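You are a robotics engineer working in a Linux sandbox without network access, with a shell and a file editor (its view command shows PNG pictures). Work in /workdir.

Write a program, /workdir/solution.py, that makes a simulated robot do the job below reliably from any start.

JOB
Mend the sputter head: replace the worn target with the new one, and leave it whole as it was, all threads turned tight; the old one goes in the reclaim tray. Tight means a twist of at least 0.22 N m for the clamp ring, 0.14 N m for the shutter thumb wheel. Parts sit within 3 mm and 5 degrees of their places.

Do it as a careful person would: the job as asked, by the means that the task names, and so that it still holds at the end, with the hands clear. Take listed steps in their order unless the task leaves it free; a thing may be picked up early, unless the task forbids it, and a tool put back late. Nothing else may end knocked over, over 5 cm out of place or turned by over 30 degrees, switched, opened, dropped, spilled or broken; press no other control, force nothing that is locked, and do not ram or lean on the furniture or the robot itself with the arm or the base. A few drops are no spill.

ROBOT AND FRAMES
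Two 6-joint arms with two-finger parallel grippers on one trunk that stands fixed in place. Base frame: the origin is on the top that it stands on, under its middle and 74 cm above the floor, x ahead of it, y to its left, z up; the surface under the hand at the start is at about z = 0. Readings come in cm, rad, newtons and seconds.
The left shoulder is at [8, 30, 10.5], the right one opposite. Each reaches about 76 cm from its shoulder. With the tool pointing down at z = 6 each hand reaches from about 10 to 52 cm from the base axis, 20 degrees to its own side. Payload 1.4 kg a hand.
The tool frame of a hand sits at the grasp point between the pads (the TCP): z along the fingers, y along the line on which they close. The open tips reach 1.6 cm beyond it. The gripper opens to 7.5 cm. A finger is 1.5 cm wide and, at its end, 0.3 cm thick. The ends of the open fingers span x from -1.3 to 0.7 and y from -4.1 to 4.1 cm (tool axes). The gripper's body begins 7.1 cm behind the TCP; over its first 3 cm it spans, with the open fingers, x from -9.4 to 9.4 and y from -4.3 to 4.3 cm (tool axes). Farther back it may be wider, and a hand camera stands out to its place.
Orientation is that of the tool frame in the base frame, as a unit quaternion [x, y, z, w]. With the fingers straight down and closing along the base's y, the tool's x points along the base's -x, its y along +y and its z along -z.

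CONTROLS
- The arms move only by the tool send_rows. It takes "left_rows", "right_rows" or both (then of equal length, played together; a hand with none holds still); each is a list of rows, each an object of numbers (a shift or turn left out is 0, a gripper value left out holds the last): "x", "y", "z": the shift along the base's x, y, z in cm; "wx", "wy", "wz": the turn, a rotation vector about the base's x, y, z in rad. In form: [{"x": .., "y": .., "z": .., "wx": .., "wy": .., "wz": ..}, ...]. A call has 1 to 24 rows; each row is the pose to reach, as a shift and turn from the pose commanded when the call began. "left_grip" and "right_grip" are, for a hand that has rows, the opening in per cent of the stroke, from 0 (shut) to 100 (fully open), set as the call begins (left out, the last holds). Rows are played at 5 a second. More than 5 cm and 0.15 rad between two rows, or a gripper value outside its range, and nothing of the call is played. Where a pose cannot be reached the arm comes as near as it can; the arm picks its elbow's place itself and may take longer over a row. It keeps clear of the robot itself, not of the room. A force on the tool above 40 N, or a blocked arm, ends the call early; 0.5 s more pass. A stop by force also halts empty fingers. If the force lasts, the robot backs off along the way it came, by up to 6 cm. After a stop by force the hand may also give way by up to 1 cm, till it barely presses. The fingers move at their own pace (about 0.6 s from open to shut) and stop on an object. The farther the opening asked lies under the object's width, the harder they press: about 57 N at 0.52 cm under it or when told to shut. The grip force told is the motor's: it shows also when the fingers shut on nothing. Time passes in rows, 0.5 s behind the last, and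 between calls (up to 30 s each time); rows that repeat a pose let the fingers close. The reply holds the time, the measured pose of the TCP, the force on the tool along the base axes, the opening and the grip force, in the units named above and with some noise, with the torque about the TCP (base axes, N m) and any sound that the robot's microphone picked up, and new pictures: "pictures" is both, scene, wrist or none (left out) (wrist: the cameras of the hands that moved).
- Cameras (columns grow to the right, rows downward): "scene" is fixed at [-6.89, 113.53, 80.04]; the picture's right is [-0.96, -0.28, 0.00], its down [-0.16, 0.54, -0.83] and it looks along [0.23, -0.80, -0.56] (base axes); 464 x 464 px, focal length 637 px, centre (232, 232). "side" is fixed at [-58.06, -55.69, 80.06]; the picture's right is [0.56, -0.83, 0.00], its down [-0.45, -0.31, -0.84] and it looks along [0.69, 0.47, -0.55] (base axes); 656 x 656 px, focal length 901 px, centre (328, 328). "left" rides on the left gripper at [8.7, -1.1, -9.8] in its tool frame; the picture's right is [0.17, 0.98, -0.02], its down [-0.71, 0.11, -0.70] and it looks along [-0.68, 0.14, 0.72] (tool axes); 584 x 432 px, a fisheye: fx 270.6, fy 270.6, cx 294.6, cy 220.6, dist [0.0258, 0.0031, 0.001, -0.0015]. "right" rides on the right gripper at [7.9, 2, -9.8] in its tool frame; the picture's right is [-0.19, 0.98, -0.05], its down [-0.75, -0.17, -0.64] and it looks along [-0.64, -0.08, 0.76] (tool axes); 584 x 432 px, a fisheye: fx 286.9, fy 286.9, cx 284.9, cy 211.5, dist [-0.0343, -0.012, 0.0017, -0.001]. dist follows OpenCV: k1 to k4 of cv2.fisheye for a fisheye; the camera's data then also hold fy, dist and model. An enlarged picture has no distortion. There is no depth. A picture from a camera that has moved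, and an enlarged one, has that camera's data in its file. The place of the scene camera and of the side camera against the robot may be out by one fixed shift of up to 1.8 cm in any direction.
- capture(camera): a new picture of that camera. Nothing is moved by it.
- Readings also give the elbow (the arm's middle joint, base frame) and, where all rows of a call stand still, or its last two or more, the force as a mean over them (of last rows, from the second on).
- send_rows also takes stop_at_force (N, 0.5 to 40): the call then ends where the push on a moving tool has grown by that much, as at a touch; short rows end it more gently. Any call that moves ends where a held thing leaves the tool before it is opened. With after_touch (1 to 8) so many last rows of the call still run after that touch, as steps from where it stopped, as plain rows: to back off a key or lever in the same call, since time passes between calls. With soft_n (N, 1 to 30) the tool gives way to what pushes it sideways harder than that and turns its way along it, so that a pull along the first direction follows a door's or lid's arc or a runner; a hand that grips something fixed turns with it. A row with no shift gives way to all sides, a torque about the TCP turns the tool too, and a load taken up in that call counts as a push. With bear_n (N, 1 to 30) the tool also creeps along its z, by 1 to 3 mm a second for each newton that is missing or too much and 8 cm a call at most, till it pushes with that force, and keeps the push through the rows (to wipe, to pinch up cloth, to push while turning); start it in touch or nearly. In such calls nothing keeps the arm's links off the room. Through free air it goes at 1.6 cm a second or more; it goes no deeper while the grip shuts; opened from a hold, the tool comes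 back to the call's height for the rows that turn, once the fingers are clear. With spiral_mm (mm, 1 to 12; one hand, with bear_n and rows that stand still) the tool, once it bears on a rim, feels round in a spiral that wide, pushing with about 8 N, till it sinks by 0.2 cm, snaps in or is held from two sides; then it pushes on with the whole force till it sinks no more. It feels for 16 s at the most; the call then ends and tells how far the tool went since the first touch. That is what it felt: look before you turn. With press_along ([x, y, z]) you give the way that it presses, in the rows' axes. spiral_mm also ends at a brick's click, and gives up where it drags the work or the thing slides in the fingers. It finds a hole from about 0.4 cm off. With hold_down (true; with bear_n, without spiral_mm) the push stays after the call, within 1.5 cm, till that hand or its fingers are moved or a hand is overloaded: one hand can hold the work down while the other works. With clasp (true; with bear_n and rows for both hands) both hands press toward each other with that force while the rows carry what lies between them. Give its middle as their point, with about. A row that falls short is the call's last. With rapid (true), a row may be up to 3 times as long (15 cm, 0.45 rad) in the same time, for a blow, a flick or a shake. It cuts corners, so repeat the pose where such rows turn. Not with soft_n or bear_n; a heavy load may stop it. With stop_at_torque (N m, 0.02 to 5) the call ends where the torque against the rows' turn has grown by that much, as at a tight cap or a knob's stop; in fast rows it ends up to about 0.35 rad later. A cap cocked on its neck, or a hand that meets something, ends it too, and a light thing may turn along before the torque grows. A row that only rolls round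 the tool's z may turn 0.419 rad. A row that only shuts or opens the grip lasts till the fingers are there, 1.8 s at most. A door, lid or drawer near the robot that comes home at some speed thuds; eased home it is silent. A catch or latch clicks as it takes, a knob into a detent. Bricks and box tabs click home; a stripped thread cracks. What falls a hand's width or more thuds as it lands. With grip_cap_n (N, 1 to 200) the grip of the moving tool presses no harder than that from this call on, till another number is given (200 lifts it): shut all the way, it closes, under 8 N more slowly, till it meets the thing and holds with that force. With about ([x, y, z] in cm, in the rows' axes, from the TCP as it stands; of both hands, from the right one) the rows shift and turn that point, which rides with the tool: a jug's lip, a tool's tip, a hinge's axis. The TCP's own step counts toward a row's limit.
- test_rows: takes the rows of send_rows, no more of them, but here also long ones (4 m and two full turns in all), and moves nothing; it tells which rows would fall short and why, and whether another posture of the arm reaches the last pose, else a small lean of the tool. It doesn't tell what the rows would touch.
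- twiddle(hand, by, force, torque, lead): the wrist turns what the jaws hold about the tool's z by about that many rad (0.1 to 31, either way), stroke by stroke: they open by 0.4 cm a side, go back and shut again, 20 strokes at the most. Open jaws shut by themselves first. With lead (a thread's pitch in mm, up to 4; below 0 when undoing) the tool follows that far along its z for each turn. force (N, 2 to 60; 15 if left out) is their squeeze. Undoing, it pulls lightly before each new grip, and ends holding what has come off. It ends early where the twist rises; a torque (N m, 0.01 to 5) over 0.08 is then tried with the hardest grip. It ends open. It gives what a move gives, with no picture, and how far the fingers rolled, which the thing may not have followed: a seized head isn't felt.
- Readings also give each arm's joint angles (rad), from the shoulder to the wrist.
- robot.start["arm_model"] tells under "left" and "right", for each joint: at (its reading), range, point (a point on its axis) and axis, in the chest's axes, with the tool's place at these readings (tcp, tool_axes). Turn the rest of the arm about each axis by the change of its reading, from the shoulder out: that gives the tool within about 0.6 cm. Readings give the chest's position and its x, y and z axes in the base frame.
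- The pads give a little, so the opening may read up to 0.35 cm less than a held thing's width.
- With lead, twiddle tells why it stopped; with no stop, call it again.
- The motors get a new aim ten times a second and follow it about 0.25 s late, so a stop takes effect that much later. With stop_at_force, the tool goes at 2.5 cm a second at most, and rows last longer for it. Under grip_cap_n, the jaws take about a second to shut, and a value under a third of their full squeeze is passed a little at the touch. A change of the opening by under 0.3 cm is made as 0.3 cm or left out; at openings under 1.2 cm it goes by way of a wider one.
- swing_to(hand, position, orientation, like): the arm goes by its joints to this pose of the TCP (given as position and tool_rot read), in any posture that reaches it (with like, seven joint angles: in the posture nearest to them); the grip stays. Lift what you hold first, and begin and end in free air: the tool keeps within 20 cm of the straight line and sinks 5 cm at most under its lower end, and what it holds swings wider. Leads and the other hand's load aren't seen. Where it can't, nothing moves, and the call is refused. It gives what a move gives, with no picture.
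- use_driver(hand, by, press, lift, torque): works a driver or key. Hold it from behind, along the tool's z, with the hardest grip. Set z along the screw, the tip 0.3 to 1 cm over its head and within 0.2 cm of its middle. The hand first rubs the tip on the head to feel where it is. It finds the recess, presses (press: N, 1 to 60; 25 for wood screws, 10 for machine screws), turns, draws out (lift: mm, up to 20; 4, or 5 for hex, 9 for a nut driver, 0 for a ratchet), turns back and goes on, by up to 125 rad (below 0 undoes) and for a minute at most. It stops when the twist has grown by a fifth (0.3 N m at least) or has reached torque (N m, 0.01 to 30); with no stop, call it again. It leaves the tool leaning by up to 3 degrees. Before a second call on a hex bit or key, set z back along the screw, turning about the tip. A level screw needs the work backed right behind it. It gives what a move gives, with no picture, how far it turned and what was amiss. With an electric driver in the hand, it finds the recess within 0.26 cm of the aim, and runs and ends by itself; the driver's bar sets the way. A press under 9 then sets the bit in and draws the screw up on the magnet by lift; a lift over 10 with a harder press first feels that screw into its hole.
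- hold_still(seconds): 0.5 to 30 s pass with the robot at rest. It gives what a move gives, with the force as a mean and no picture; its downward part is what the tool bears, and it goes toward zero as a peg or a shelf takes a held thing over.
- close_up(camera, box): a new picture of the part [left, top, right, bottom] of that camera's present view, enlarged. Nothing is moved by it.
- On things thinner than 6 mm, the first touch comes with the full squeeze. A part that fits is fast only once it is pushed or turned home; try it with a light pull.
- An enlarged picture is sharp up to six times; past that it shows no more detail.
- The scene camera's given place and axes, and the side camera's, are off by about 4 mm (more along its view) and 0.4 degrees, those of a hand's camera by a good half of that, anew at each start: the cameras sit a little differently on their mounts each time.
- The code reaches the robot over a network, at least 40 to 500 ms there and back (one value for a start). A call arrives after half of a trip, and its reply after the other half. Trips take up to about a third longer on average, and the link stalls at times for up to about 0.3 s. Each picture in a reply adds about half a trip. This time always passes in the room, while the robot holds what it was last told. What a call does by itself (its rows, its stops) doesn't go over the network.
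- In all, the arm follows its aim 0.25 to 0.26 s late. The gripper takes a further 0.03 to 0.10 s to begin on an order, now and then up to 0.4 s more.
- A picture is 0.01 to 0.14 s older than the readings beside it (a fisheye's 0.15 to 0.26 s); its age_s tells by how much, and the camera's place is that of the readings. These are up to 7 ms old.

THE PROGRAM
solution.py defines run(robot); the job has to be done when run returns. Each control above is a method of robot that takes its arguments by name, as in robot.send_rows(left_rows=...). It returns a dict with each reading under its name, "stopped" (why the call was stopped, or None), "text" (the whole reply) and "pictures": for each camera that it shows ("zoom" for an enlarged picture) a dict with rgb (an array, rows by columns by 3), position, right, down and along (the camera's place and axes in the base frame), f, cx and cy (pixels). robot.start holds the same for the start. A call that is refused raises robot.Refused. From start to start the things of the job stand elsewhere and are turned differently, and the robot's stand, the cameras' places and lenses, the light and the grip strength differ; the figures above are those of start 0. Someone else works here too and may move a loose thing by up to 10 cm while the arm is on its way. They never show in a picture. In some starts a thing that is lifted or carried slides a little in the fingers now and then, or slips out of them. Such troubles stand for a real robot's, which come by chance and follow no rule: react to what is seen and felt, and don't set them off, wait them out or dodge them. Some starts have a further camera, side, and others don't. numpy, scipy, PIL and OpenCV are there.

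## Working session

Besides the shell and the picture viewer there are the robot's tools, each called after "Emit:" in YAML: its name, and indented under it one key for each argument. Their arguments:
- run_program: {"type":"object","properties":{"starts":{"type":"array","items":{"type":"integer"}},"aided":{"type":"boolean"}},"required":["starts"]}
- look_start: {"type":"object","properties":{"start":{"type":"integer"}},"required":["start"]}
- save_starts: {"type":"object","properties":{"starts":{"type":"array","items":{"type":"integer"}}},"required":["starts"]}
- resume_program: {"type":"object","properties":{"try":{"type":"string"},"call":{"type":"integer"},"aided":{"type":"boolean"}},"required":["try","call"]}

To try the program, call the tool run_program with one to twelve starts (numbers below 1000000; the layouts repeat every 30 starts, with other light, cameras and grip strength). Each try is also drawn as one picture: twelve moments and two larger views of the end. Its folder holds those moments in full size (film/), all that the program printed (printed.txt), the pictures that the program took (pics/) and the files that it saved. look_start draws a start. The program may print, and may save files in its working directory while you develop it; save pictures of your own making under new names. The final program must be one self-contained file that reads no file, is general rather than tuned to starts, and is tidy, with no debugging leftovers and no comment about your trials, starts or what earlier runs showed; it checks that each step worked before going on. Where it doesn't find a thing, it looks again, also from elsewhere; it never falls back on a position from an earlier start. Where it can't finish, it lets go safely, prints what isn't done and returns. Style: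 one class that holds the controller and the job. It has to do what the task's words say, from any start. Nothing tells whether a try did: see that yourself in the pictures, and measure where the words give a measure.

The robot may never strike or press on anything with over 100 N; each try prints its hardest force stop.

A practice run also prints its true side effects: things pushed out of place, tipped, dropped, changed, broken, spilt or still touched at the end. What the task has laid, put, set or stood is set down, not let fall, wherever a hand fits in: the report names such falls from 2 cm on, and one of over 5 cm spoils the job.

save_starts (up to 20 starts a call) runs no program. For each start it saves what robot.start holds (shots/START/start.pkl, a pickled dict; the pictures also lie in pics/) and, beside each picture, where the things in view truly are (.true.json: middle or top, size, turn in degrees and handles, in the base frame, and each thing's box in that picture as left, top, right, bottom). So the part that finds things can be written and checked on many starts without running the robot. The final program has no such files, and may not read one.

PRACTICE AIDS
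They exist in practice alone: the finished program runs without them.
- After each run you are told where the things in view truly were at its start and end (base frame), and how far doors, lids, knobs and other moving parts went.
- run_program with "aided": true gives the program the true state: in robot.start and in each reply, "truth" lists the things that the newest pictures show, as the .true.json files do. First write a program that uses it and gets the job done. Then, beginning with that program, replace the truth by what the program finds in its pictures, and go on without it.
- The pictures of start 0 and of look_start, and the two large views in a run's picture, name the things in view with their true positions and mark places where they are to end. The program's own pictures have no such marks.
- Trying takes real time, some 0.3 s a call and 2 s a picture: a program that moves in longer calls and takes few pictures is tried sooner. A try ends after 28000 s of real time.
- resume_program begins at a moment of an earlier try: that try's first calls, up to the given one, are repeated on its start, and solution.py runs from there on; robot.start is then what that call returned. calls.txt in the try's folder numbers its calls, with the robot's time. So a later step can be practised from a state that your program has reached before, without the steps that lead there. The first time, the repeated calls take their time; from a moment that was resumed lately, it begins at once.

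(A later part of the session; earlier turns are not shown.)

```bash
cd /workdir && python3 -c "
import json,glob,pickle
for s in range(30):
    t=json.load(open(f'shots/{s}/pics/000_scene.true.json'))['things']
    d=pickle.load(open(f'shots/{s}/start.pkl','rb'))
    print('==',s, list(d['pictures']), d['pictures']['scene']['position'],d['left_position'],d['right_position'])
    for x in t:
        if x['name'] in('head flange','new target','spares board','reclaim tray','leaflet','shutter thumb wheel'):
            print('   ',x['name'],x.get('centre'),x.get('size'),x.get('yaw'),x.get('foot_top_z'))
    print('    others',[(x['name'],x.get('centre')) for x in t if x['name'] not in('head flange','new target','spares board','reclaim tray','leaflet','shutter thumb wheel','aperture ring','shutter','friction collar','cathode shield','spu scrap') and x['centre'][0]<62])
"
```

```text
== 0 ['scene', 'right', 'left', 'side'] [ -6.89 113.53  80.04] [39.72, 29.68, 10.96] [39.68, -29.64, 11.77]
    head flange [26.0, 16.2, 6.0] [14.4, 14.4, 12.0] -52.0 [0.0, 12.0]
    new target [27.0, 47.1, 1.4] [3.1, 3.1, 1.2] -43.0 [0.8, 2.0]
    shutter thumb wheel [29.6, 11.6, 11.2] [2.6, 2.6, 1.3] -52.0 [10.5, 11.8]
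    leaflet [49.2, 16.6, 13.1] [41.6, 19.1, 26.3] -103.0 [0.0, 26.3]
    spares board [31.5, 46.9, 0.4] [9.6, 9.6, 0.8] -105.0 [0.0, 0.8]
    reclaim tray [21.7, -12.3, 1.2] [11.4, 9.6, 2.4] -79.0 [0.0, 2.4]
    others [('orange duster', [36.6, -24.6, 2.1])]
== 1 ['scene', 'right', 'left', 'side'] [-82.03  45.84  84.89] [29.5, 24.42, 14.55] [39.71, -29.67, 11.56]
    head flange [15.7, 9.9, 5.9] [15.7, 15.7, 13.1] -57.0 [-0.7, 12.4]
    new target [9.5, 44.2, 0.7] [3.4, 3.4, 1.3] 138.0 [0.1, 1.4]
    shutter thumb wheel [19.2, 4.5, 11.5] [2.9, 2.9, 1.4] -57.0 [10.8, 12.3]
    leaflet [36.9, 31.2, 12.3] [41.2, 18.9, 26.0] -70.0 [-0.7, 25.3]
    reclaim tray [21.7, -13.5, 0.5] [11.9, 9.4, 2.3] -63.0 [-0.7, 1.6]
    spares board [10.9, 44.5, -0.3] [9.6, 9.6, 0.8] -115.0 [-0.7, 0.1]
    others [('orange duster', [50.0, -17.4, 1.4])]
== 2 ['scene', 'right', 'left', 'side'] [-45.31 -67.41  80.38] [39.7, 29.68, 10.95] [39.69, -29.61, 11.75]
    head flange [24.4, 10.7, 5.4] [15.1, 15.1, 12.6] -78.0 [-0.9, 11.7]
    new target [33.9, 37.1, 0.5] [3.3, 3.3, 1.3] -32.0 [-0.2, 1.1]
    shutter thumb wheel [25.7, 4.7, 10.9] [2.8, 2.8, 1.4] -78.0 [10.2, 11.6]
    spares board [32.1, 38.8, -0.5] [9.5, 9.5, 0.7] -110.0 [-0.9, -0.2]
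    leaflet [48.1, 5.1, 11.9] [40.5, 18.6, 25.6] -93.0 [-0.9, 24.7]
    reclaim tray [21.3, -9.4, 0.3] [11.8, 9.2, 2.5] -129.0 [-0.9, 1.6]
    others [('orange duster', [40.6, -30.2, 1.2])]
== 3 ['scene', 'right', 'left', 'side'] [-38.4  -64.68 107.23] [39.39, 29.61, 11.3] [39.48, -29.66, 12.09]
    head flange [17.5, 10.9, 5.9] [16.4, 16.4, 13.6] -162.0 [-0.9, 12.7]
    new target [19.9, 41.2, 0.6] [3.6, 3.6, 1.4] -19.0 [-0.1, 1.3]
    shutter thumb wheel [11.1, 8.9, 11.9] [3.0, 3.0, 1.5] -162.0 [11.1, 12.6]
    leaflet [49.8, 13.8, 11.6] [39.4, 18.1, 24.9] -89.0 [-0.9, 24.0]
    spares board [23.1, 36.6, -0.5] [9.7, 9.7, 0.8] -89.0 [-0.9, -0.1]
    reclaim tray [16.8, -18.1, 0.3] [11.3, 9.4, 2.4] -64.0 [-0.9, 1.5]
    others [('orange duster', [44.9, -27.8, 1.2])]
== 4 ['scene', 'right', 'left', 'side'] [ -8.49 122.15  34.77] [39.74, 29.62, 10.94] [39.63, -29.58, 11.8]
    head flange [26.8, 19.6, 5.0] [14.4, 14.4, 12.0] -108.0 [-1.0, 11.0]
    new target [16.5, 42.2, 0.4] [3.1, 3.1, 1.2] -44.0 [-0.2, 1.0]
    shutter thumb wheel [25.0, 14.0, 10.2] [2.6, 2.6, 1.3] -108.0 [9.5, 10.9]
    leaflet [49.9, 13.4, 11.4] [39.1, 17.9, 24.7] -92.0 [-1.0, 23.7]
    reclaim tray [25.9, -14.0, 0.2] [11.4, 9.5, 2.4] -104.0 [-1.0, 1.4]
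    spares board [21.0, 41.0, -0.6] [9.6, 9.6, 0.8] -94.0 [-1.0, -0.2]
    others [('orange duster', [43.1, -22.0, 1.1])]
== 5 ['scene', 'right', 'left', 'side'] [-36.67 -39.55 102.06] [39.66, 29.59, 11.57] [39.65, -29.65, 12.42]
    head flange [28.8, 12.2, 5.8] [14.7, 14.7, 12.2] -154.0 [-0.3, 11.9]
    new target [35.9, 35.4, 1.1] [3.2, 3.2, 1.3] -65.0 [0.4, 1.7]
    shutter thumb wheel [23.4, 9.6, 11.1] [2.7, 2.7, 1.4] -154.0 [10.4, 11.8]
    spares board [34.9, 39.0, 0.1] [9.6, 9.6, 0.8] -125.0 [-0.3, 0.5]
    leaflet [47.5, 5.6, 12.4] [40.3, 18.5, 25.5] -122.0 [-0.3, 25.1]
    reclaim tray [17.5, -10.8, 0.9] [12.0, 9.7, 2.5] -130.0 [-0.3, 2.1]
    others [('orange duster', [22.7, -27.4, 1.8]), ('jar lid', [59.7, -16.0, 8.2]), ('sample jar', [59.7, -16.0, 4.2])]
== 6 ['scene', 'right', 'left', 'side'] [-36.09  62.52  63.43] [29.83, 24.32, 12.93] [39.67, -29.69, 11.76]
    head flange [19.5, 4.3, 6.1] [15.5, 15.5, 12.9] -139.0 [-0.3, 12.6]
    new target [11.7, 43.6, 1.1] [3.4, 3.4, 1.3] 99.0 [0.5, 1.8]
    shutter thumb wheel [14.7, 0.2, 11.8] [2.9, 2.9, 1.4] -139.0 [11.0, 12.5]
    leaflet [40.4, 26.8, 12.5] [40.6, 18.6, 25.6] -76.0 [-0.3, 25.3]
    reclaim tray [19.4, -17.9, 0.9] [11.7, 9.6, 2.4] -97.0 [-0.3, 2.1]
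    spares board [14.8, 45.3, 0.1] [9.4, 9.4, 0.8] -78.0 [-0.3, 0.5]
    others [('orange duster', [43.3, -16.3, 1.8])]
== 7 ['scene', 'right', 'left', 'side'] [-23.95  46.07  75.38] [39.72, 29.65, 11.33] [30.6, -29.69, 12.27]
    head flange [15.1, -13.8, 5.5] [14.8, 14.8, 12.3] -150.0 [-0.7, 11.6]
    new target [19.1, 18.7, 0.7] [3.2, 3.2, 1.3] 39.0 [0.0, 1.3]
    shutter thumb wheel [9.9, -16.9, 10.8] [2.7, 2.7, 1.4] -150.0 [10.1, 11.5]
    reclaim tray [23.7, -39.7, 0.5] [11.3, 9.4, 2.4] -87.0 [-0.7, 1.7]
    spares board [19.3, 20.0, -0.3] [9.4, 9.4, 0.7] -72.0 [-0.7, 0.0]
    leaflet [43.3, -6.0, 12.1] [40.4, 18.5, 25.5] -78.0 [-0.7, 24.8]
    others [('orange duster', [43.0, -45.3, 1.4])]
== 8 ['scene', 'right', 'left', 'side'] [ -9.32 -44.76  84.55] [30.62, 29.64, 11.73] [39.71, -29.67, 11.71]
    head flange [28.0, -1.7, 6.8] [16.3, 16.3, 13.5] -47.0 [0.0, 13.5]
    new target [17.9, 31.3, 1.5] [3.5, 3.5, 1.4] 81.0 [0.8, 2.2]
    shutter thumb wheel [32.5, -6.6, 12.7] [3.0, 3.0, 1.5] -47.0 [11.9, 13.4]
    reclaim tray [32.1, -25.1, 1.2] [11.6, 9.2, 2.3] -65.0 [0.0, 2.3]
    spares board [20.5, 30.6, 0.4] [9.3, 9.3, 0.8] -67.0 [0.0, 0.8]
    leaflet [47.8, 9.6, 12.6] [40.1, 18.4, 25.3] -82.0 [0.0, 25.3]
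    others [('orange duster', [49.9, -29.5, 2.1])]
== 9 ['scene', 'right', 'left', 'side'] [-22.83  47.84  85.77] [30.52, 29.65, 13.58] [39.63, -29.68, 11.8]
    head flange [24.1, 10.8, 5.1] [14.4, 14.4, 12.0] -111.0 [-0.8, 11.1]
    new target [14.6, 47.4, 0.6] [3.1, 3.1, 1.2] -70.0 [0.0, 1.2]
    shutter thumb wheel [22.0, 5.3, 10.4] [2.7, 2.7, 1.3] -111.0 [9.7, 11.0]
    leaflet [41.8, 20.2, 11.6] [39.5, 18.1, 25.0] -78.0 [-0.8, 24.1]
    reclaim tray [26.1, -15.9, 0.4] [11.6, 9.3, 2.4] -61.0 [-0.8, 1.6]
    spares board [13.1, 46.9, -0.4] [9.3, 9.3, 0.8] -57.0 [-0.8, 0.0]
    others [('orange duster', [46.4, -16.1, 1.3])]
== 10 ['scene', 'right', 'left', 'side'] [-35.6   36.38  65.21] [39.71, 29.59, 11.56] [30.57, -29.65, 12.35]
    head flange [20.0, -3.0, 5.8] [14.8, 14.8, 12.3] -72.0 [-0.4, 11.9]
    new target [13.9, 19.3, 0.3] [3.2, 3.2, 1.3] 136.0 [-0.4, 0.9]
    shutter thumb wheel [21.8, -8.8, 11.1] [2.7, 2.7, 1.4] -72.0 [10.5, 11.8]
    reclaim tray [26.8, -40.8, 0.8] [11.6, 9.6, 2.4] -109.0 [-0.4, 2.0]
    leaflet [44.3, -9.3, 12.1] [39.5, 18.1, 25.0] -80.0 [-0.4, 24.6]
    spares board [17.2, 11.7, 0.0] [9.3, 9.3, 0.8] -53.0 [-0.4, 0.4]
    others [('orange duster', [52.8, -45.2, 1.7])]
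== 11 ['scene', 'right', 'left', 'side'] [-19.61 -55.43  62.51] [30.77, 29.69, 11.42] [39.73, -29.63, 11.61]
    head flange [23.5, 6.3, 5.8] [15.6, 15.6, 13.0] -100.0 [-0.6, 12.3]
    new target [23.2, 35.7, 0.8] [3.4, 3.4, 1.3] -12.0 [0.1, 1.5]
    shutter thumb wheel [22.4, 0.1, 11.5] [2.9, 2.9, 1.4] -100.0 [10.8, 12.2]
    spares board [25.5, 40.0, -0.3] [10.0, 10.0, 0.8] -101.0 [-0.6, 0.1]
    leaflet [47.4, 18.2, 12.1] [40.2, 18.4, 25.4] -94.0 [-0.6, 24.8]
    reclaim tray [21.3, -19.0, 0.6] [11.8, 9.2, 2.4] -101.0 [-0.6, 1.8]
    others [('orange duster', [41.1, -25.1, 1.5])]
== 12 ['scene', 'right', 'left', 'side'] [-32.02 -36.04  69.4 ] [39.67, 29.57, 12.53] [39.62, -29.64, 11.77]
    head flange [22.7, 11.3, 5.1] [14.1, 14.1, 11.8] -45.0 [-0.7, 11.0]
    new target [28.2, 45.4, 0.7] [3.1, 3.1, 1.2] -120.0 [0.1, 1.3]
    shutter thumb wheel [26.8, 7.2, 10.3] [2.6, 2.6, 1.3] -45.0 [9.6, 10.9]
    leaflet [48.8, 24.9, 12.2] [40.8, 18.7, 25.8] -102.0 [-0.7, 25.1]
    spares board [30.0, 46.4, -0.3] [9.6, 9.6, 0.8] -113.0 [-0.7, 0.1]
    reclaim tray [17.8, -12.9, 0.4] [11.1, 9.3, 2.3] -115.0 [-0.7, 1.6]
    others [('orange duster', [38.4, -20.9, 1.4])]
== 13 ['scene', 'right', 'left', 'side'] [-26.01  76.99 101.29] [39.77, 29.62, 10.48] [39.93, -29.68, 12.78]
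    head flange [14.8, 0.5, 5.9] [14.4, 14.4, 12.0] -166.0 [0.0, 11.9]
    new target [21.6, 32.5, 1.3] [3.1, 3.1, 1.2] 92.0 [0.7, 1.9]
    shutter thumb wheel [9.1, -0.9, 11.2] [2.7, 2.7, 1.3] -166.0 [10.5, 11.8]
    spares board [24.6, 34.8, 0.3] [9.6, 9.6, 0.8] -120.0 [0.0, 0.7]
    reclaim tray [21.5, -18.2, 1.1] [11.7, 9.5, 2.4] -94.0 [0.0, 2.3]
    leaflet [46.6, 4.3, 12.8] [40.6, 18.6, 25.6] -103.0 [0.0, 25.6]
    others [('orange duster', [44.0, -29.2, 2.1])]
== 14 ['scene', 'right', 'left', 'side'] [-14.95  48.79 106.25] [39.71, 29.67, 11.23] [39.88, -29.93, 11.97]
    head flange [36.6, -25.9, 5.2] [14.7, 14.7, 12.3] -78.0 [-0.9, 11.4]
    new target [12.9, -9.4, 0.5] [3.2, 3.2, 1.3] 124.0 [-0.1, 1.1]
    shutter thumb wheel [37.8, -31.8, 10.6] [2.7, 2.7, 1.4] -78.0 [9.9, 11.2]
    reclaim tray [58.9, -32.9, 0.3] [11.8, 9.7, 2.3] -1.0 [-0.9, 1.4]
    leaflet [38.4, 1.1, 11.9] [40.7, 18.6, 25.7] -26.0 [-0.9, 24.8]
    spares board [11.5, -4.7, -0.5] [9.3, 9.3, 0.8] -5.0 [-0.9, -0.1]
    others [('code reader book-in key', [58.1, 31.0, 2.0]), ('code reader cord', [34.8, 58.0, 6.1])]
== 15 ['scene', 'right', 'left', 'side'] [-35.2   40.14  58.03] [39.7, 29.63, 10.41] [39.87, -29.62, 11.61]
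    head flange [21.4, -4.0, 6.2] [15.4, 15.4, 12.8] -162.0 [-0.2, 12.6]
    new target [14.7, 18.9, 0.5] [3.3, 3.3, 1.3] 83.0 [-0.2, 1.1]
    shutter thumb wheel [15.4, -5.9, 11.8] [2.8, 2.8, 1.4] -162.0 [11.1, 12.5]
    reclaim tray [36.2, -27.9, 1.0] [11.5, 9.4, 2.4] -46.0 [-0.2, 2.2]
    spares board [21.4, 23.9, 0.2] [9.4, 9.4, 0.8] -31.0 [-0.2, 0.6]
    leaflet [52.7, -4.0, 12.1] [38.8, 17.8, 24.5] -79.0 [-0.2, 24.3]
    others [('orange duster', [55.0, -39.7, 1.9])]
== 16 ['scene', 'right', 'left', 'side'] [-31.92 -71.54  85.93] [39.59, 29.66, 10.94] [39.73, -29.62, 11.79]
    head flange [30.3, 16.8, 5.7] [15.4, 15.4, 12.8] -70.0 [-0.7, 12.1]
    new target [29.9, 40.3, 0.7] [3.3, 3.3, 1.3] -152.0 [0.1, 1.4]
    shutter thumb wheel [32.4, 10.9, 11.3] [2.8, 2.8, 1.4] -70.0 [10.6, 12.0]
    spares board [28.7, 36.8, -0.3] [9.8, 9.8, 0.7] -96.0 [-0.7, 0.1]
    leaflet [50.6, 7.4, 11.7] [39.2, 18.0, 24.7] -101.0 [-0.7, 24.1]
    reclaim tray [26.2, -12.1, 0.6] [11.2, 10.0, 2.4] -69.0 [-0.7, 1.8]
    others [('orange duster', [39.9, -30.1, 1.4])]
== 17 ['scene', 'right', 'left', 'side'] [-16.47  44.33  82.42] [39.63, 29.65, 11.16] [38.68, -22.13, 11.96]
    head flange [14.9, -10.4, 5.9] [15.6, 15.6, 13.0] -95.0 [-0.6, 12.4]
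    new target [26.7, 15.1, 0.0] [3.4, 3.4, 1.3] 62.0 [-0.6, 0.7]
    shutter thumb wheel [14.3, -16.8, 11.5] [2.9, 2.9, 1.4] -95.0 [10.8, 12.2]
    leaflet [48.5, -16.6, 12.3] [41.1, 18.8, 26.0] -93.0 [-0.6, 25.3]
    reclaim tray [26.0, -41.7, 0.6] [11.5, 9.8, 2.4] -69.0 [-0.6, 1.8]
    spares board [18.2, 15.9, -0.3] [9.3, 9.3, 0.8] -124.0 [-0.6, 0.1]
    others [('orange duster', [44.6, -51.3, 1.5])]
== 18 ['scene', 'right', 'left', 'side'] [-35.39 -19.7   67.76] [39.7, 29.6, 11.27] [39.62, -29.4, 12.0]
    head flange [37.5, -27.2, 6.4] [16.0, 16.0, 13.3] 4.0 [-0.2, 13.0]
    new target [12.1, -11.3, 0.4] [3.5, 3.5, 1.4] 160.0 [-0.2, 1.1]
    shutter thumb wheel [44.0, -26.7, 12.2] [2.9, 2.9, 1.5] 4.0 [11.5, 12.9]
    reclaim tray [53.2, -36.5, 1.0] [11.2, 9.3, 2.4] -23.0 [-0.2, 2.2]
    leaflet [48.9, 1.4, 12.1] [39.0, 17.9, 24.6] -30.0 [-0.2, 24.4]
    spares board [14.4, -4.0, 0.2] [9.7, 9.7, 0.8] 143.0 [-0.2, 0.5]
    others [('code reader book-in key', [60.8, 28.9, 2.7]), ('code reader cord', [38.3, 56.7, 6.8])]
== 19 ['scene', 'right', 'left', 'side'] [-35.59  46.19  74.71] [38.6, 22.16, 14.42] [39.49, -29.61, 12.16]
    head flange [22.0, 12.5, 6.4] [16.4, 16.4, 13.7] -80.0 [-0.4, 13.2]
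    new target [16.0, 42.0, 1.1] [3.6, 3.6, 1.4] 145.0 [0.3, 1.8]
    shutter thumb wheel [23.3, 6.0, 12.3] [3.0, 3.0, 1.5] -80.0 [11.6, 13.1]
    leaflet [48.6, 22.1, 12.5] [40.9, 18.7, 25.8] -81.0 [-0.4, 25.4]
    reclaim tray [28.2, -11.7, 0.7] [11.1, 9.5, 2.4] -110.0 [-0.4, 1.9]
    spares board [20.9, 38.3, 0.0] [9.9, 9.9, 0.8] -81.0 [-0.4, 0.4]
    others [('orange duster', [47.2, -22.5, 1.7])]
== 20 ['scene', 'right', 'left', 'side'] [-59.46 -53.58  77.69] [39.62, 29.59, 10.99] [39.8, -29.58, 11.75]
    head flange [26.0, 11.0, 5.4] [14.4, 14.4, 12.0] -100.0 [-0.6, 11.4]
    new target [32.9, 39.3, 0.8] [3.1, 3.1, 1.2] 75.0 [0.2, 1.4]
    shutter thumb wheel [25.0, 5.2, 10.6] [2.7, 2.7, 1.3] -100.0 [9.9, 11.3]
    spares board [32.8, 42.8, -0.2] [9.6, 9.6, 0.8] -95.0 [-0.6, 0.2]
    leaflet [47.6, 7.7, 11.9] [39.5, 18.1, 24.9] -101.0 [-0.6, 24.3]
    reclaim tray [23.2, -9.0, 0.6] [11.7, 9.4, 2.4] -92.0 [-0.6, 1.8]
    others [('orange duster', [38.7, -23.4, 1.5])]
== 21 ['scene', 'right', 'left', 'side'] [-39.45  46.93  71.19] [30.53, 29.66, 13.03] [39.85, -29.58, 11.6]
    head flange [22.9, 12.0, 6.2] [16.0, 16.0, 13.3] -37.0 [-0.4, 12.9]
    new target [11.4, 41.6, 0.7] [3.5, 3.5, 1.4] -160.0 [-0.6, 1.9]
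    shutter thumb wheel [28.1, 8.1, 12.0] [2.9, 2.9, 1.5] -37.0 [11.3, 12.8]
    leaflet [43.5, 23.9, 12.4] [40.6, 18.6, 25.7] -80.0 [-0.4, 25.3]
    spares board [17.9, 43.7, 0.0] [9.7, 9.7, 0.8] -94.0 [-0.4, 0.4]
    reclaim tray [31.4, -5.3, 0.8] [11.1, 9.8, 2.4] -109.0 [-0.4, 2.0]
    others [('orange duster', [49.7, -20.2, 1.7])]
== 22 ['scene', 'right', 'left', 'side'] [ -42.86 -120.39   96.93] [30.48, 29.64, 12.57] [39.75, -29.6, 11.76]
    head flange [23.2, 1.3, 5.6] [15.1, 15.1, 12.6] -9.0 [-0.7, 11.9]
    new target [29.0, 26.0, 0.7] [3.3, 3.3, 1.3] 29.0 [0.1, 1.4]
    shutter thumb wheel [29.3, 0.3, 11.1] [2.8, 2.8, 1.4] -9.0 [10.4, 11.8]
    spares board [23.6, 26.9, -0.3] [9.8, 9.8, 0.8] -67.0 [-0.7, 0.1]
    reclaim tray [28.7, -26.8, 0.5] [11.3, 9.3, 2.4] -117.0 [-0.7, 1.7]
    leaflet [43.2, 4.7, 11.6] [38.8, 17.8, 24.5] -86.0 [-0.7, 23.9]
    others [('orange duster', [45.5, -36.9, 1.4])]
== 23 ['scene', 'right', 'left', 'side'] [-59.19 112.15 107.73] [39.86, 29.62, 11.25] [39.4, -29.64, 11.98]
    head flange [17.9, 10.3, 6.2] [15.7, 15.7, 13.1] -98.0 [-0.3, 12.8]
    new target [23.8, 34.2, 1.2] [3.4, 3.4, 1.3] -69.0 [0.5, 1.8]
    shutter thumb wheel [17.0, 3.9, 11.9] [2.9, 2.9, 1.4] -98.0 [11.2, 12.7]
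    reclaim tray [27.5, -16.3, 0.9] [11.1, 9.5, 2.4] -107.0 [-0.3, 2.2]
    spares board [20.3, 33.0, 0.1] [9.7, 9.7, 0.8] -114.0 [-0.3, 0.5]
    leaflet [48.1, -2.6, 12.1] [39.1, 17.9, 24.7] -96.0 [-0.3, 24.4]
    others [('orange duster', [38.9, -35.6, 1.8])]
== 24 ['scene', 'right', 'left', 'side'] [-12.73 -47.43  74.25] [39.7, 29.62, 11.39] [39.76, -29.64, 11.71]
    head flange [26.3, 14.1, 6.1] [15.6, 15.6, 13.0] -67.0 [-0.4, 12.6]
    new target [30.7, 44.8, 1.1] [3.4, 3.4, 1.3] 124.0 [0.4, 1.7]
    shutter thumb wheel [28.8, 8.3, 11.8] [2.9, 2.9, 1.4] -67.0 [11.1, 12.5]
    leaflet [48.1, 10.6, 11.9] [38.9, 17.8, 24.6] -94.0 [-0.4, 24.2]
    spares board [33.9, 47.6, 0.0] [9.5, 9.5, 0.8] -84.0 [-0.4, 0.4]
    reclaim tray [19.6, -9.0, 0.8] [11.5, 9.8, 2.3] -85.0 [-0.4, 2.0]
    others [('orange duster', [38.4, -20.1, 1.7])]
== 25 ['scene', 'right', 'left', 'side'] [ 1.09 85.58 39.67] [39.5, 29.65, 10.97] [39.76, -29.63, 11.69]
    head flange [27.7, 16.8, 6.0] [15.1, 15.1, 12.6] -132.0 [-0.3, 12.2]
    new target [26.0, 37.6, 1.1] [3.3, 3.3, 1.3] 60.0 [0.5, 1.7]
    shutter thumb wheel [23.6, 12.2, 11.4] [2.8, 2.8, 1.4] -132.0 [10.7, 12.1]
    leaflet [51.7, 16.4, 12.9] [41.8, 19.2, 26.4] -96.0 [-0.3, 26.1]
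    spares board [24.0, 40.8, 0.1] [9.8, 9.8, 0.8] -86.0 [-0.3, 0.5]
    reclaim tray [18.8, -14.5, 0.8] [11.9, 10.0, 2.3] -123.0 [-0.3, 2.0]
    others [('orange duster', [43.9, -26.4, 1.8])]
== 26 ['scene', 'right', 'left', 'side'] [-13.82 -58.61  72.62] [30.47, 29.65, 13.47] [39.7, -29.63, 11.74]
    head flange [16.1, 2.2, 5.6] [14.3, 14.3, 11.9] -85.0 [-0.4, 11.5]
    new target [15.3, 29.0, 0.2] [3.1, 3.1, 1.2] 10.0 [-0.4, 0.8]
    shutter thumb wheel [16.6, -3.6, 10.7] [2.6, 2.6, 1.3] -85.0 [10.1, 11.4]
    leaflet [43.2, 19.7, 12.9] [42.0, 19.3, 26.5] -78.0 [-0.4, 26.2]
    spares board [19.5, 40.3, 0.0] [9.7, 9.7, 0.8] -77.0 [-0.4, 0.4]
    reclaim tray [28.8, -12.0, 0.8] [11.8, 9.9, 2.4] -59.0 [-0.4, 2.0]
    others [('orange duster', [51.2, -25.8, 1.7])]
== 27 ['scene', 'right', 'left', 'side'] [-11.89 -50.01  67.18] [39.69, 29.62, 11.0] [39.68, -29.66, 11.78]
    head flange [26.1, 6.5, 5.5] [15.2, 15.2, 12.6] -97.0 [-0.8, 11.8]
    new target [27.6, 37.5, 0.6] [3.3, 3.3, 1.3] 159.0 [0.0, 1.3]
    shutter thumb wheel [25.3, 0.3, 11.0] [2.8, 2.8, 1.4] -97.0 [10.3, 11.7]
    spares board [27.9, 39.5, -0.4] [9.5, 9.5, 0.8] -101.0 [-0.8, 0.0]
    leaflet [50.1, 11.3, 11.5] [39.1, 17.9, 24.7] -94.0 [-0.8, 23.9]
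    reclaim tray [24.0, -13.3, 0.4] [12.0, 9.3, 2.3] -63.0 [-0.8, 1.5]
    others [('orange duster', [37.0, -30.4, 1.3])]
== 28 ['scene', 'right', 'left', 'side'] [-22.51  34.34  80.96] [39.76, 29.61, 11.59] [30.5, -29.67, 12.43]
    head flange [23.4, -8.2, 6.0] [14.5, 14.5, 12.1] -31.0 [-0.1, 12.0]
    new target [15.3, 17.1, 1.4] [3.1, 3.1, 1.2] -12.0 [0.7, 2.0]
    shutter thumb wheel [28.5, -11.3, 11.2] [2.7, 2.7, 1.3] -31.0 [10.6, 11.9]
    reclaim tray [29.6, -45.7, 1.2] [11.8, 9.6, 2.4] -70.0 [-0.1, 2.4]
    leaflet [45.2, -9.9, 13.1] [41.7, 19.1, 26.4] -84.0 [-0.1, 26.3]
    spares board [18.7, 13.5, 0.3] [10.0, 10.0, 0.8] -106.0 [-0.1, 0.7]
    others [('orange duster', [46.5, -52.4, 2.0])]
== 29 ['scene', 'right', 'left', 'side'] [97.22 30.62 64.72] [30.5, 29.69, 13.02] [39.8, -29.61, 11.71]
    head flange [23.9, 12.6, 5.9] [16.0, 16.0, 13.4] -120.0 [-0.8, 12.6]
    new target [36.8, 45.4, 0.4] [3.5, 3.5, 1.4] 32.0 [-0.9, 1.8]
    shutter thumb wheel [20.7, 6.9, 11.7] [3.0, 3.0, 1.5] -120.0 [11.0, 12.4]
    spares board [29.4, 45.9, -0.4] [9.6, 9.6, 0.8] 128.0 [-0.8, 0.0]
    leaflet [47.8, 8.2, 11.5] [38.9, 17.8, 24.6] -84.0 [-0.8, 23.8]
    reclaim tray [16.4, -15.2, 0.4] [11.6, 9.2, 2.4] -130.0 [-0.8, 1.6]
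    others [('orange duster', [39.2, -26.8, 1.3])]
```

```bash
cd /workdir && mkdir -p dev v && cat > dev/mont.py <<'E'
import sys,cv2,numpy as np
def mont(files,out,cols=3,w=None,labels=None):
    ims=[cv2.imread(f) if isinstance(f,str) else f for f in files]
    w=w or ims[0].shape[1]
    ims=[cv2.resize(i,(w,int(i.shape[0]*w/i.shape[1])),interpolation=cv2.INTER_AREA if w<i.shape[1] else cv2.INTER_CUBIC) for i in ims]
    h=max(i.shape[0] for i in ims)
    rows=(len(ims)+cols-1)//cols
    M=np.zeros((rows*h,cols*w,3),np.uint8)
    for k,i in enumerate(ims):
        i=i.copy()
        lab=labels[k] if labels else (files[k][-34:] if isinstance(files[k],str) else str(k))
        cv2.putText(i,lab,(4,14),0,0.45,(0,0,0),3);cv2.putText(i,lab,(4,14),0,0.45,(0,255,255),1)
        M[(k//cols)*h:(k//cols)*h+i.shape[0],(k%cols)*w:(k%cols+1)*w]=i
    cv2.imwrite(out,M)
if __name__=='__main__':
    mont(sys.argv[4:],sys.argv[1],int(sys.argv[2]),int(sys.argv[3]) or None)
E
python3 dev/mont.py v/a.jpg 4 464 $(for i in 0 1 2 3 4 5 6 7 8 9 10 11; do echo shots/$i/pics/000_scene.png; done); python3 dev/mont.py v/b.jpg 4 464 $(for i in 13 14 15 17 18 21 22 23 25 26 28 29; do echo shots/$i/pics/000_scene.png; done)
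```

```text
(no output)
```

View /workdir/v/a.jpg

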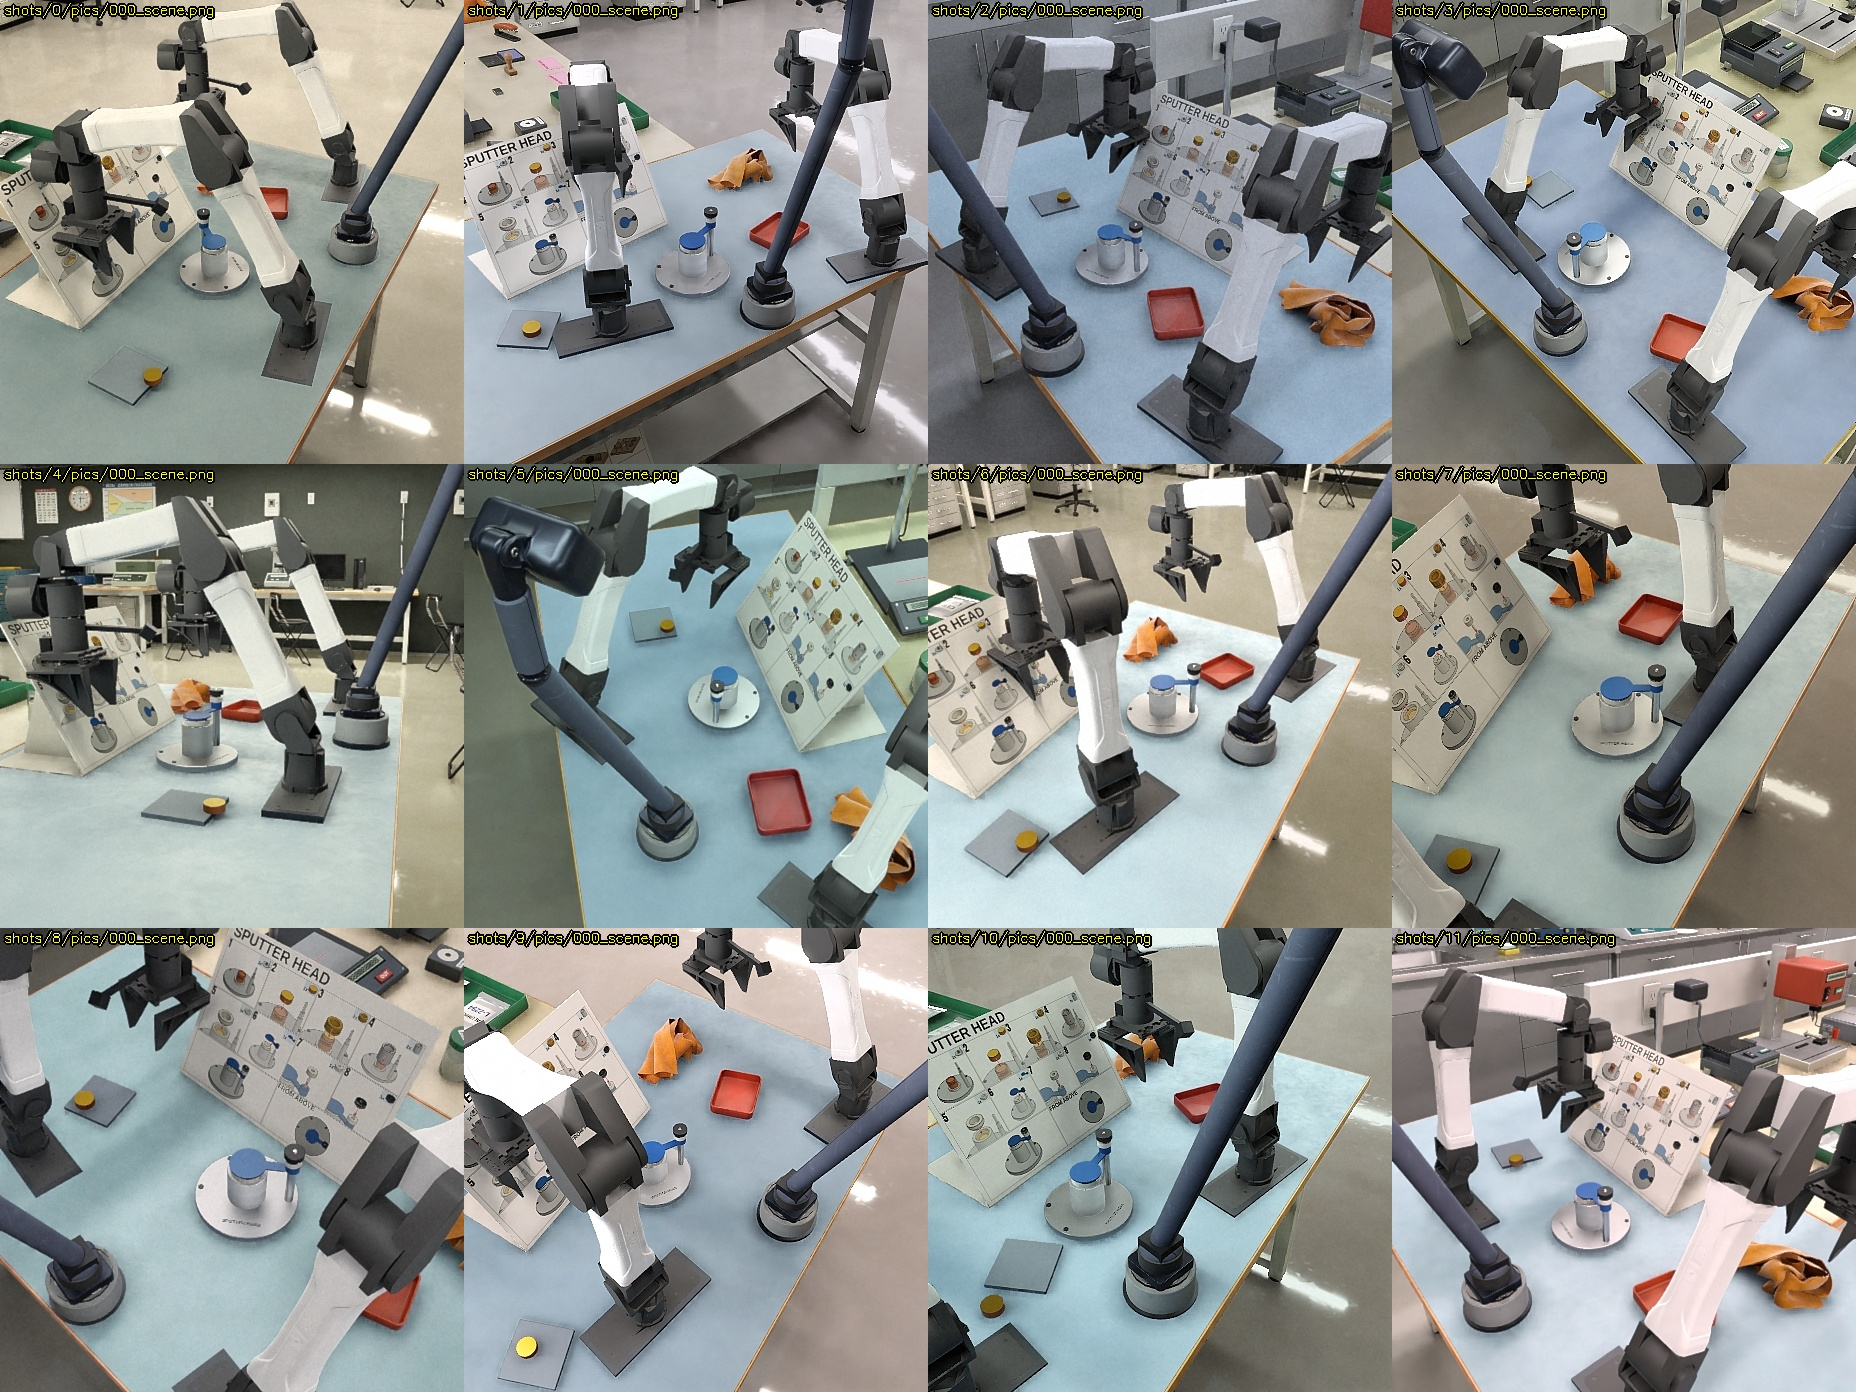

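View /workdir/v/b.jpg

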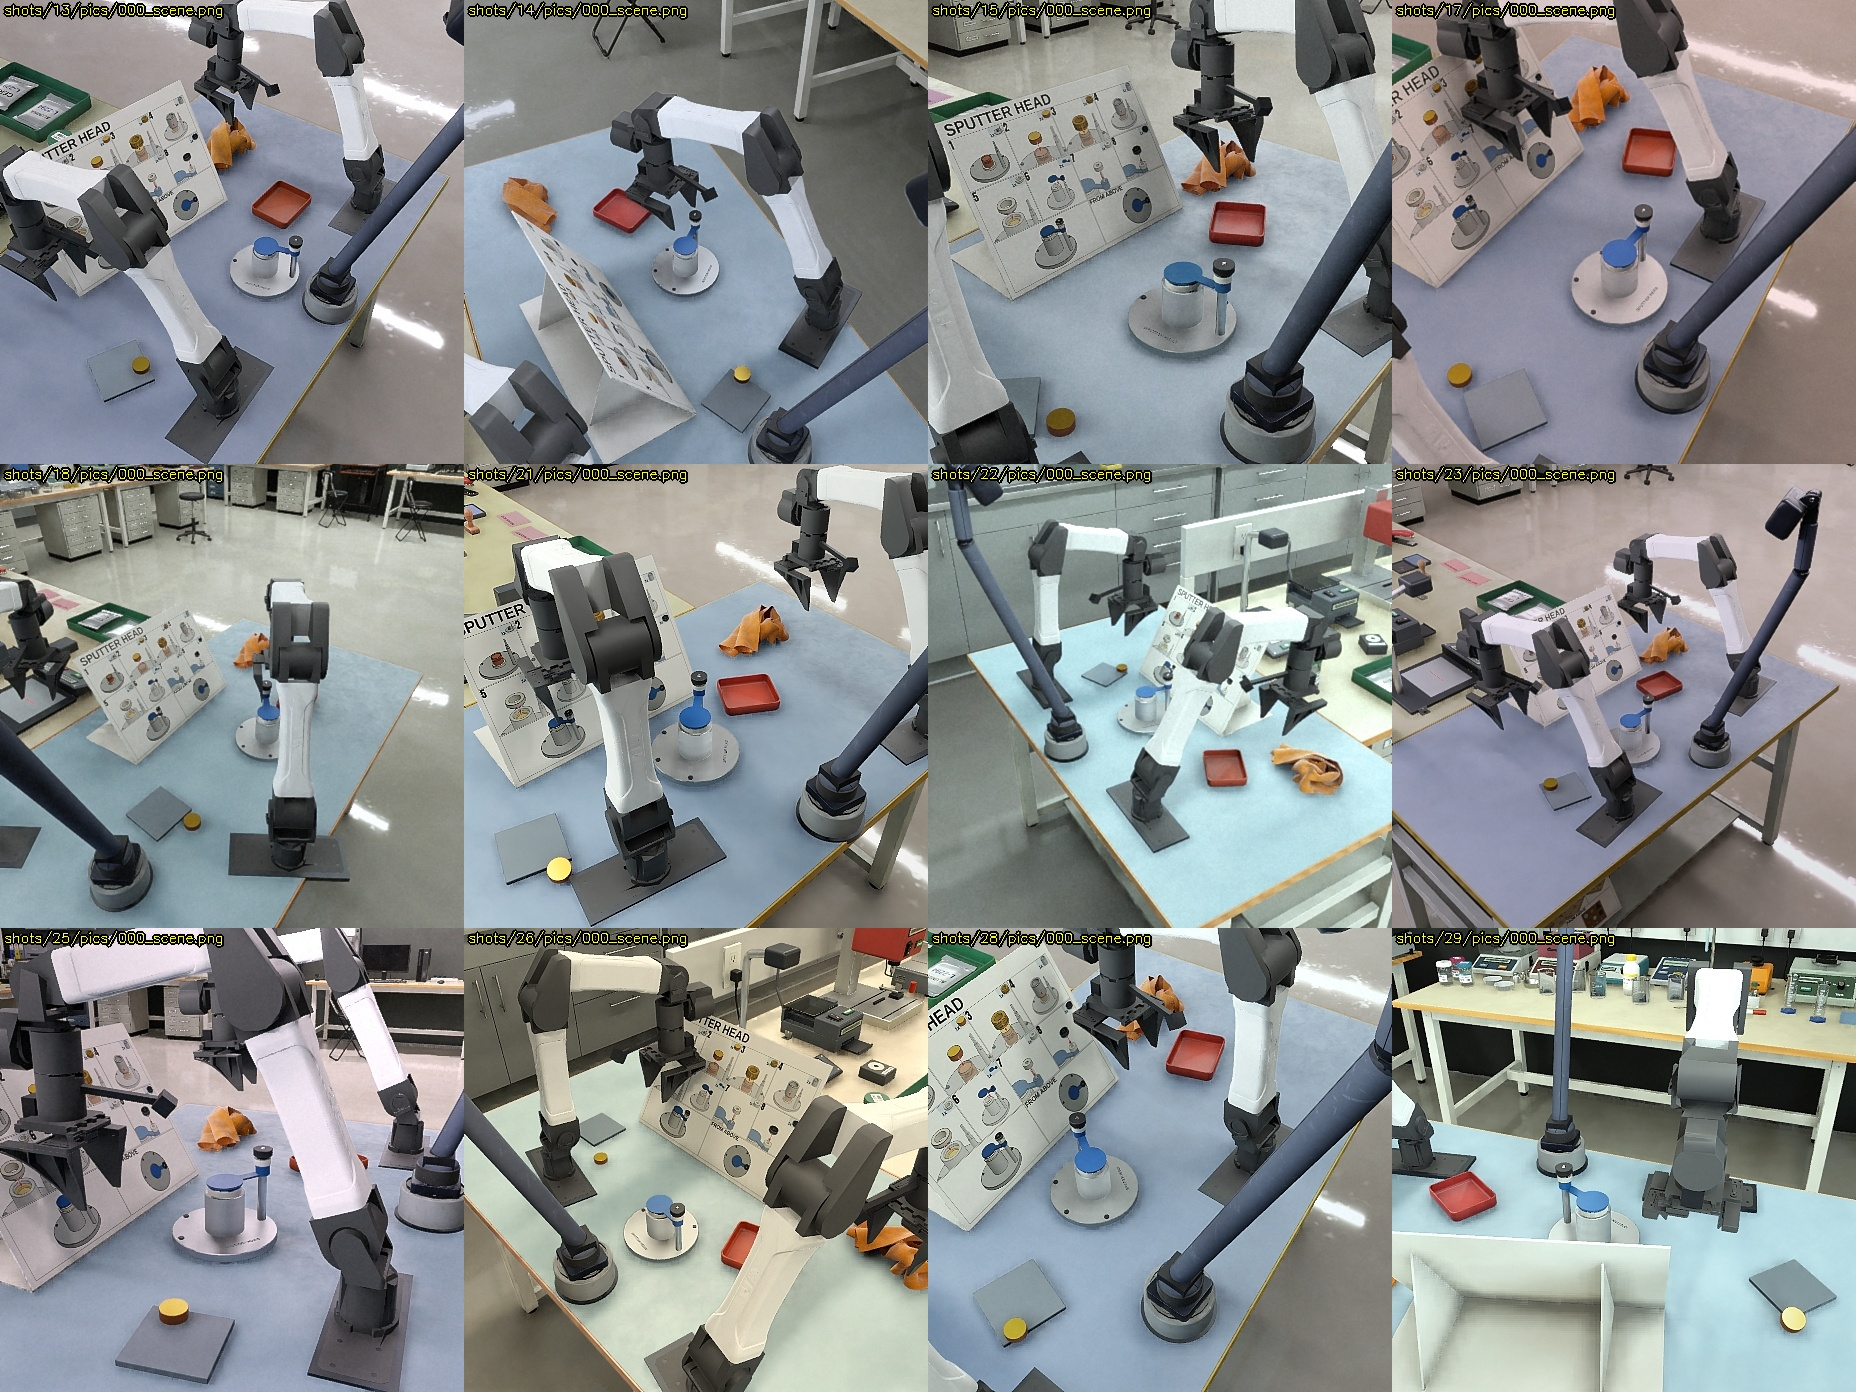

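```bash
cd /workdir && cat > solution.py <<'E'
import numpy as np
def run(robot):
    s=robot.start
    print([k for k in s], dir(robot))
    print(s.get('truth'))
    for cam in ('scene','side'):
        p=s['pictures'][cam]
        d=np.array([21.4,-4.0,6.2])-p['position']
        z=d@p['along']; u=p['cx']+p['f']*(d@p['right'])/z; v=p['cy']+p['f']*(d@p['down'])/z
        h=p['f']*10/z
        r=robot.close_up(camera=cam,box=[int(u-h),int(v-h),int(u+h),int(v+h)])
        print(r['text'], {k:(x.shape if k=='rgb' else x) for k,x in r['pictures']['zoom'].items()})
    for box in ([0,80,130,210],[110,60,240,190],[20,160,160,300],[130,130,260,260]):
        r=robot.close_up(camera='scene',box=box)
    r=robot.close_up(camera='left',box=[200,100,400,300])
    print(r['text'], {k:(x.shape if k=='rgb' else x) for k,x in r['pictures']['zoom'].items()})
    r=robot.close_up(camera='left',box=[100,0,500,250])
    print(r['text'], {k:(x.shape if k=='rgb' else x) for k,x in r['pictures']['zoom'].items()})
    print([k for k in r])
    r=robot.hold_still(seconds=0.5)
    print(r)
E
```

```text
(no output)
```

Emit:
run_program:
  starts: [15]
  aided: true

```text
start 15: the program ran to its end; ended at 4 s after 9 calls; force stops 0; side effects: none; picture: runs/003_start15/film.png
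truly, at the start (base frame, cm): head flange middle [21.4, -4.0, 6.2], turned -162.0 degrees; new target middle [14.7, 18.9, 0.5], turned 83.0 degrees; aperture ring middle [21.4, -4.0, 7.3], turned -162.0 degrees; shutter middle [19.1, -4.7, 9.2], turned -162.0 degrees; friction collar middle [15.4, -5.9, 10.6], turned -162.0 degrees; cathode shield middle [21.4, -4.0, 4.2], turned -162.0 degrees; shutter thumb wheel middle [15.4, -5.9, 11.8], turned -162.0 degrees; spu scrap top [36.2, -27.9, 0.2], turned -46.0 degrees; reclaim tray middle [36.2, -27.9, 1.0], turned -46.0 degrees; orange duster middle [55.0, -39.7, 1.9], its own corners [[53.4, -38.1, -0.1], [56.9, -48.5, 0.1], [48.1, -35.6, 1.0], [54.0, -29.2, -0.1]], 18% lying open; spares board middle [21.4, 23.9, 0.2], turned -31.0 degrees; leaflet middle [52.7, -4.0, 12.1], turned -79.0 degrees; code reader book-in key middle [77.3, 13.1, 2.7], slid to -0.0 (shut 0.0, open 0.3); code reader cord middle [79.9, 48.7, 6.8]
truly, at the end (base frame, cm): head flange middle [21.4, -4.0, 6.2], turned -162.0 degrees; new target middle [14.7, 18.9, 0.5], turned 83.0 degrees; aperture ring middle [21.4, -4.0, 7.3], turned -162.0 degrees; shutter middle [19.1, -4.7, 9.2], turned -162.0 degrees; friction collar middle [15.4, -5.9, 10.6], turned -162.0 degrees; cathode shield middle [21.4, -4.0, 4.2], turned -162.0 degrees; shutter thumb wheel middle [15.4, -5.9, 11.8], turned -162.0 degrees; spu scrap top [36.2, -27.9, 0.2], turned -46.0 degrees; reclaim tray middle [36.2, -27.9, 1.0], turned -46.0 degrees; orange duster middle [55.0, -39.7, 1.9], its own corners [[53.4, -38.1, -0.1], [56.9, -48.5, 0.1], [48.1, -35.6, 1.0], [54.0, -29.2, -0.1]], 18% lying open; spares board middle [21.4, 23.9, 0.2], turned -31.0 degrees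; leaflet middle [52.7, -4.0, 12.1], turned -79.0 degrees; code reader book-in key middle [77.3, 13.1, 2.7], slid to -0.0 (shut 0.0, open 0.3); code reader cord middle [79.9, 48.7, 6.8]
truly, parts that move: code reader book-in key slides from 0 (shut) to 3 (open) mm: -0 at the start, -0 to -0 on the way, -0 at the end
 [-0.001, 1.0, 0.003, -0.016], 'right_wrist_force': [0.0, -0.6, -0.2], 'right_mean force': [-0.18, 0.22, 0.01], 'right_ft_torque': [0.0, -0.02, -0.01], 'right_finger_gap': 7.5, 'right_grasp_force': 0.1, 'right_joint angles': [0.009, 0.464, 0.0, 1.292, 1.417, 1.566, 0.007], 'right_elbow': [19.8, -29.9, 34.09], 'chest position': [0.01, -0.0, 10.5], 'chest axes': [[1.0, 0.0, 0.0], [0.0, 1.0, 0.0], [0.0, 0.0, 1.0]], 'truth': [{'name': 'head flange', 'centre': [21.4, -4.0, 6.2], 'size': [15.4, 15.4, 12.8], 'yaw': -162.0, 'tilt': 0, 'foot_top_z': [-0.2, 12.6]}, {'name': 'new target', 'centre': [14.7, 18.9, 0.5], 'size': [3.3, 3.3, 1.3], 'yaw': 83.0, 'tilt': 0, 'foot_top_z': [-0.2, 1.1]}, {'name': 'aperture ring', 'centre': [21.4, -4.0, 7.3], 'size': [4.9, 4.9, 1.5], 'yaw': -162.0, 'tilt': 0, 'foot_top_z': [6.5, 8.0]}, {'name': 'shutter', 'centre': [19.1, -4.7, 9.2], 'size': [10.0, 5.3, 1.6], 'yaw': -162.0, 'tilt': 2, 'foot_top_z': [8.3, 10.2]}, {'name': 'friction collar', 'centre': [15.4, -5.9, 10.6], 'size': [2.4, 2.3, 0.9], 'yaw': -162.0, 'tilt': 1, 'foot_top_z': [10.1, 11.1]}, {'name': 'cathode shield', 'centre': [21.4, -4.0, 4.2], 'size': [5.8, 5.8, 5.9], 'yaw': -162.0, 'tilt': 0, 'foot_top_z': [1.2, 7.1]}, {'name': 'shutter thumb wheel', 'centre': [15.4, -5.9, 11.8], 'size': [2.8, 2.8, 1.4], 'yaw': -162.0, 'tilt': 0, 'foot_top_z': [11.1, 12.5]}, {'name': 'spu scrap', 'top': [36.2, -27.9, 0.2], 'size': [10.9, 8.8], 'yaw': -46.0}, {'name': 'reclaim tray', 'centre':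 [36.2, -27.9, 1.0], 'size': [11.5, 9.4, 2.4], 'yaw': -46.0, 'tilt': 0, 'foot_top_z': [-0.2, 2.2]}, {'name': 'orange duster', 'centre': [55.0, -39.7, 1.9], 'corners': [[55.6, -48.1, -0.1], [59.6, -46.9, 2.3], [54.2, -29.1, 1.3], [48.2, -34.2, 1.0]], 'top_z': 5.4, 'own_corners': [[53.4, -38.1, -0.1], [56.9, -48.5, 0.1], [48.1, -35.6, 1.0], [54.0, -29.2, -0.1]], 'lies_open': 0.18}, {'name': 'spares board', 'centre': [21.4, 23.9, 0.2], 'size': [9.4, 9.4, 0.8], 'yaw': -31.0, 'tilt': 0, 'foot_top_z': [-0.2, 0.6]}, {'name': 'leaflet', 'centre': [52.7, -4.0, 12.1], 'size': [38.8, 17.8, 24.5], 'yaw': -79.0, 'tilt': 0, 'foot_top_z': [-0.2, 24.3]}, {'name': 'code reader book-in key', 'centre': [77.3, 13.1, 2.7], 'handles': [[77.3, 13.0, 3.1]], 'moves': 'slides', 'axis': [-0.07, 0.28, -0.96], 'now': -0.0, 'shut_open': [0.0, 0.3]}, {'name': 'code reader cord', 'centre': [79.9, 48.7, 6.8], 'corners': [[79.2, 44.2, 0.6], [79.7, 50.9, 15.3], [79.7, 50.9, 15.3], [79.2, 44.2, 0.6]], 'top_z': 16.7}], 'pictures': {}}
```

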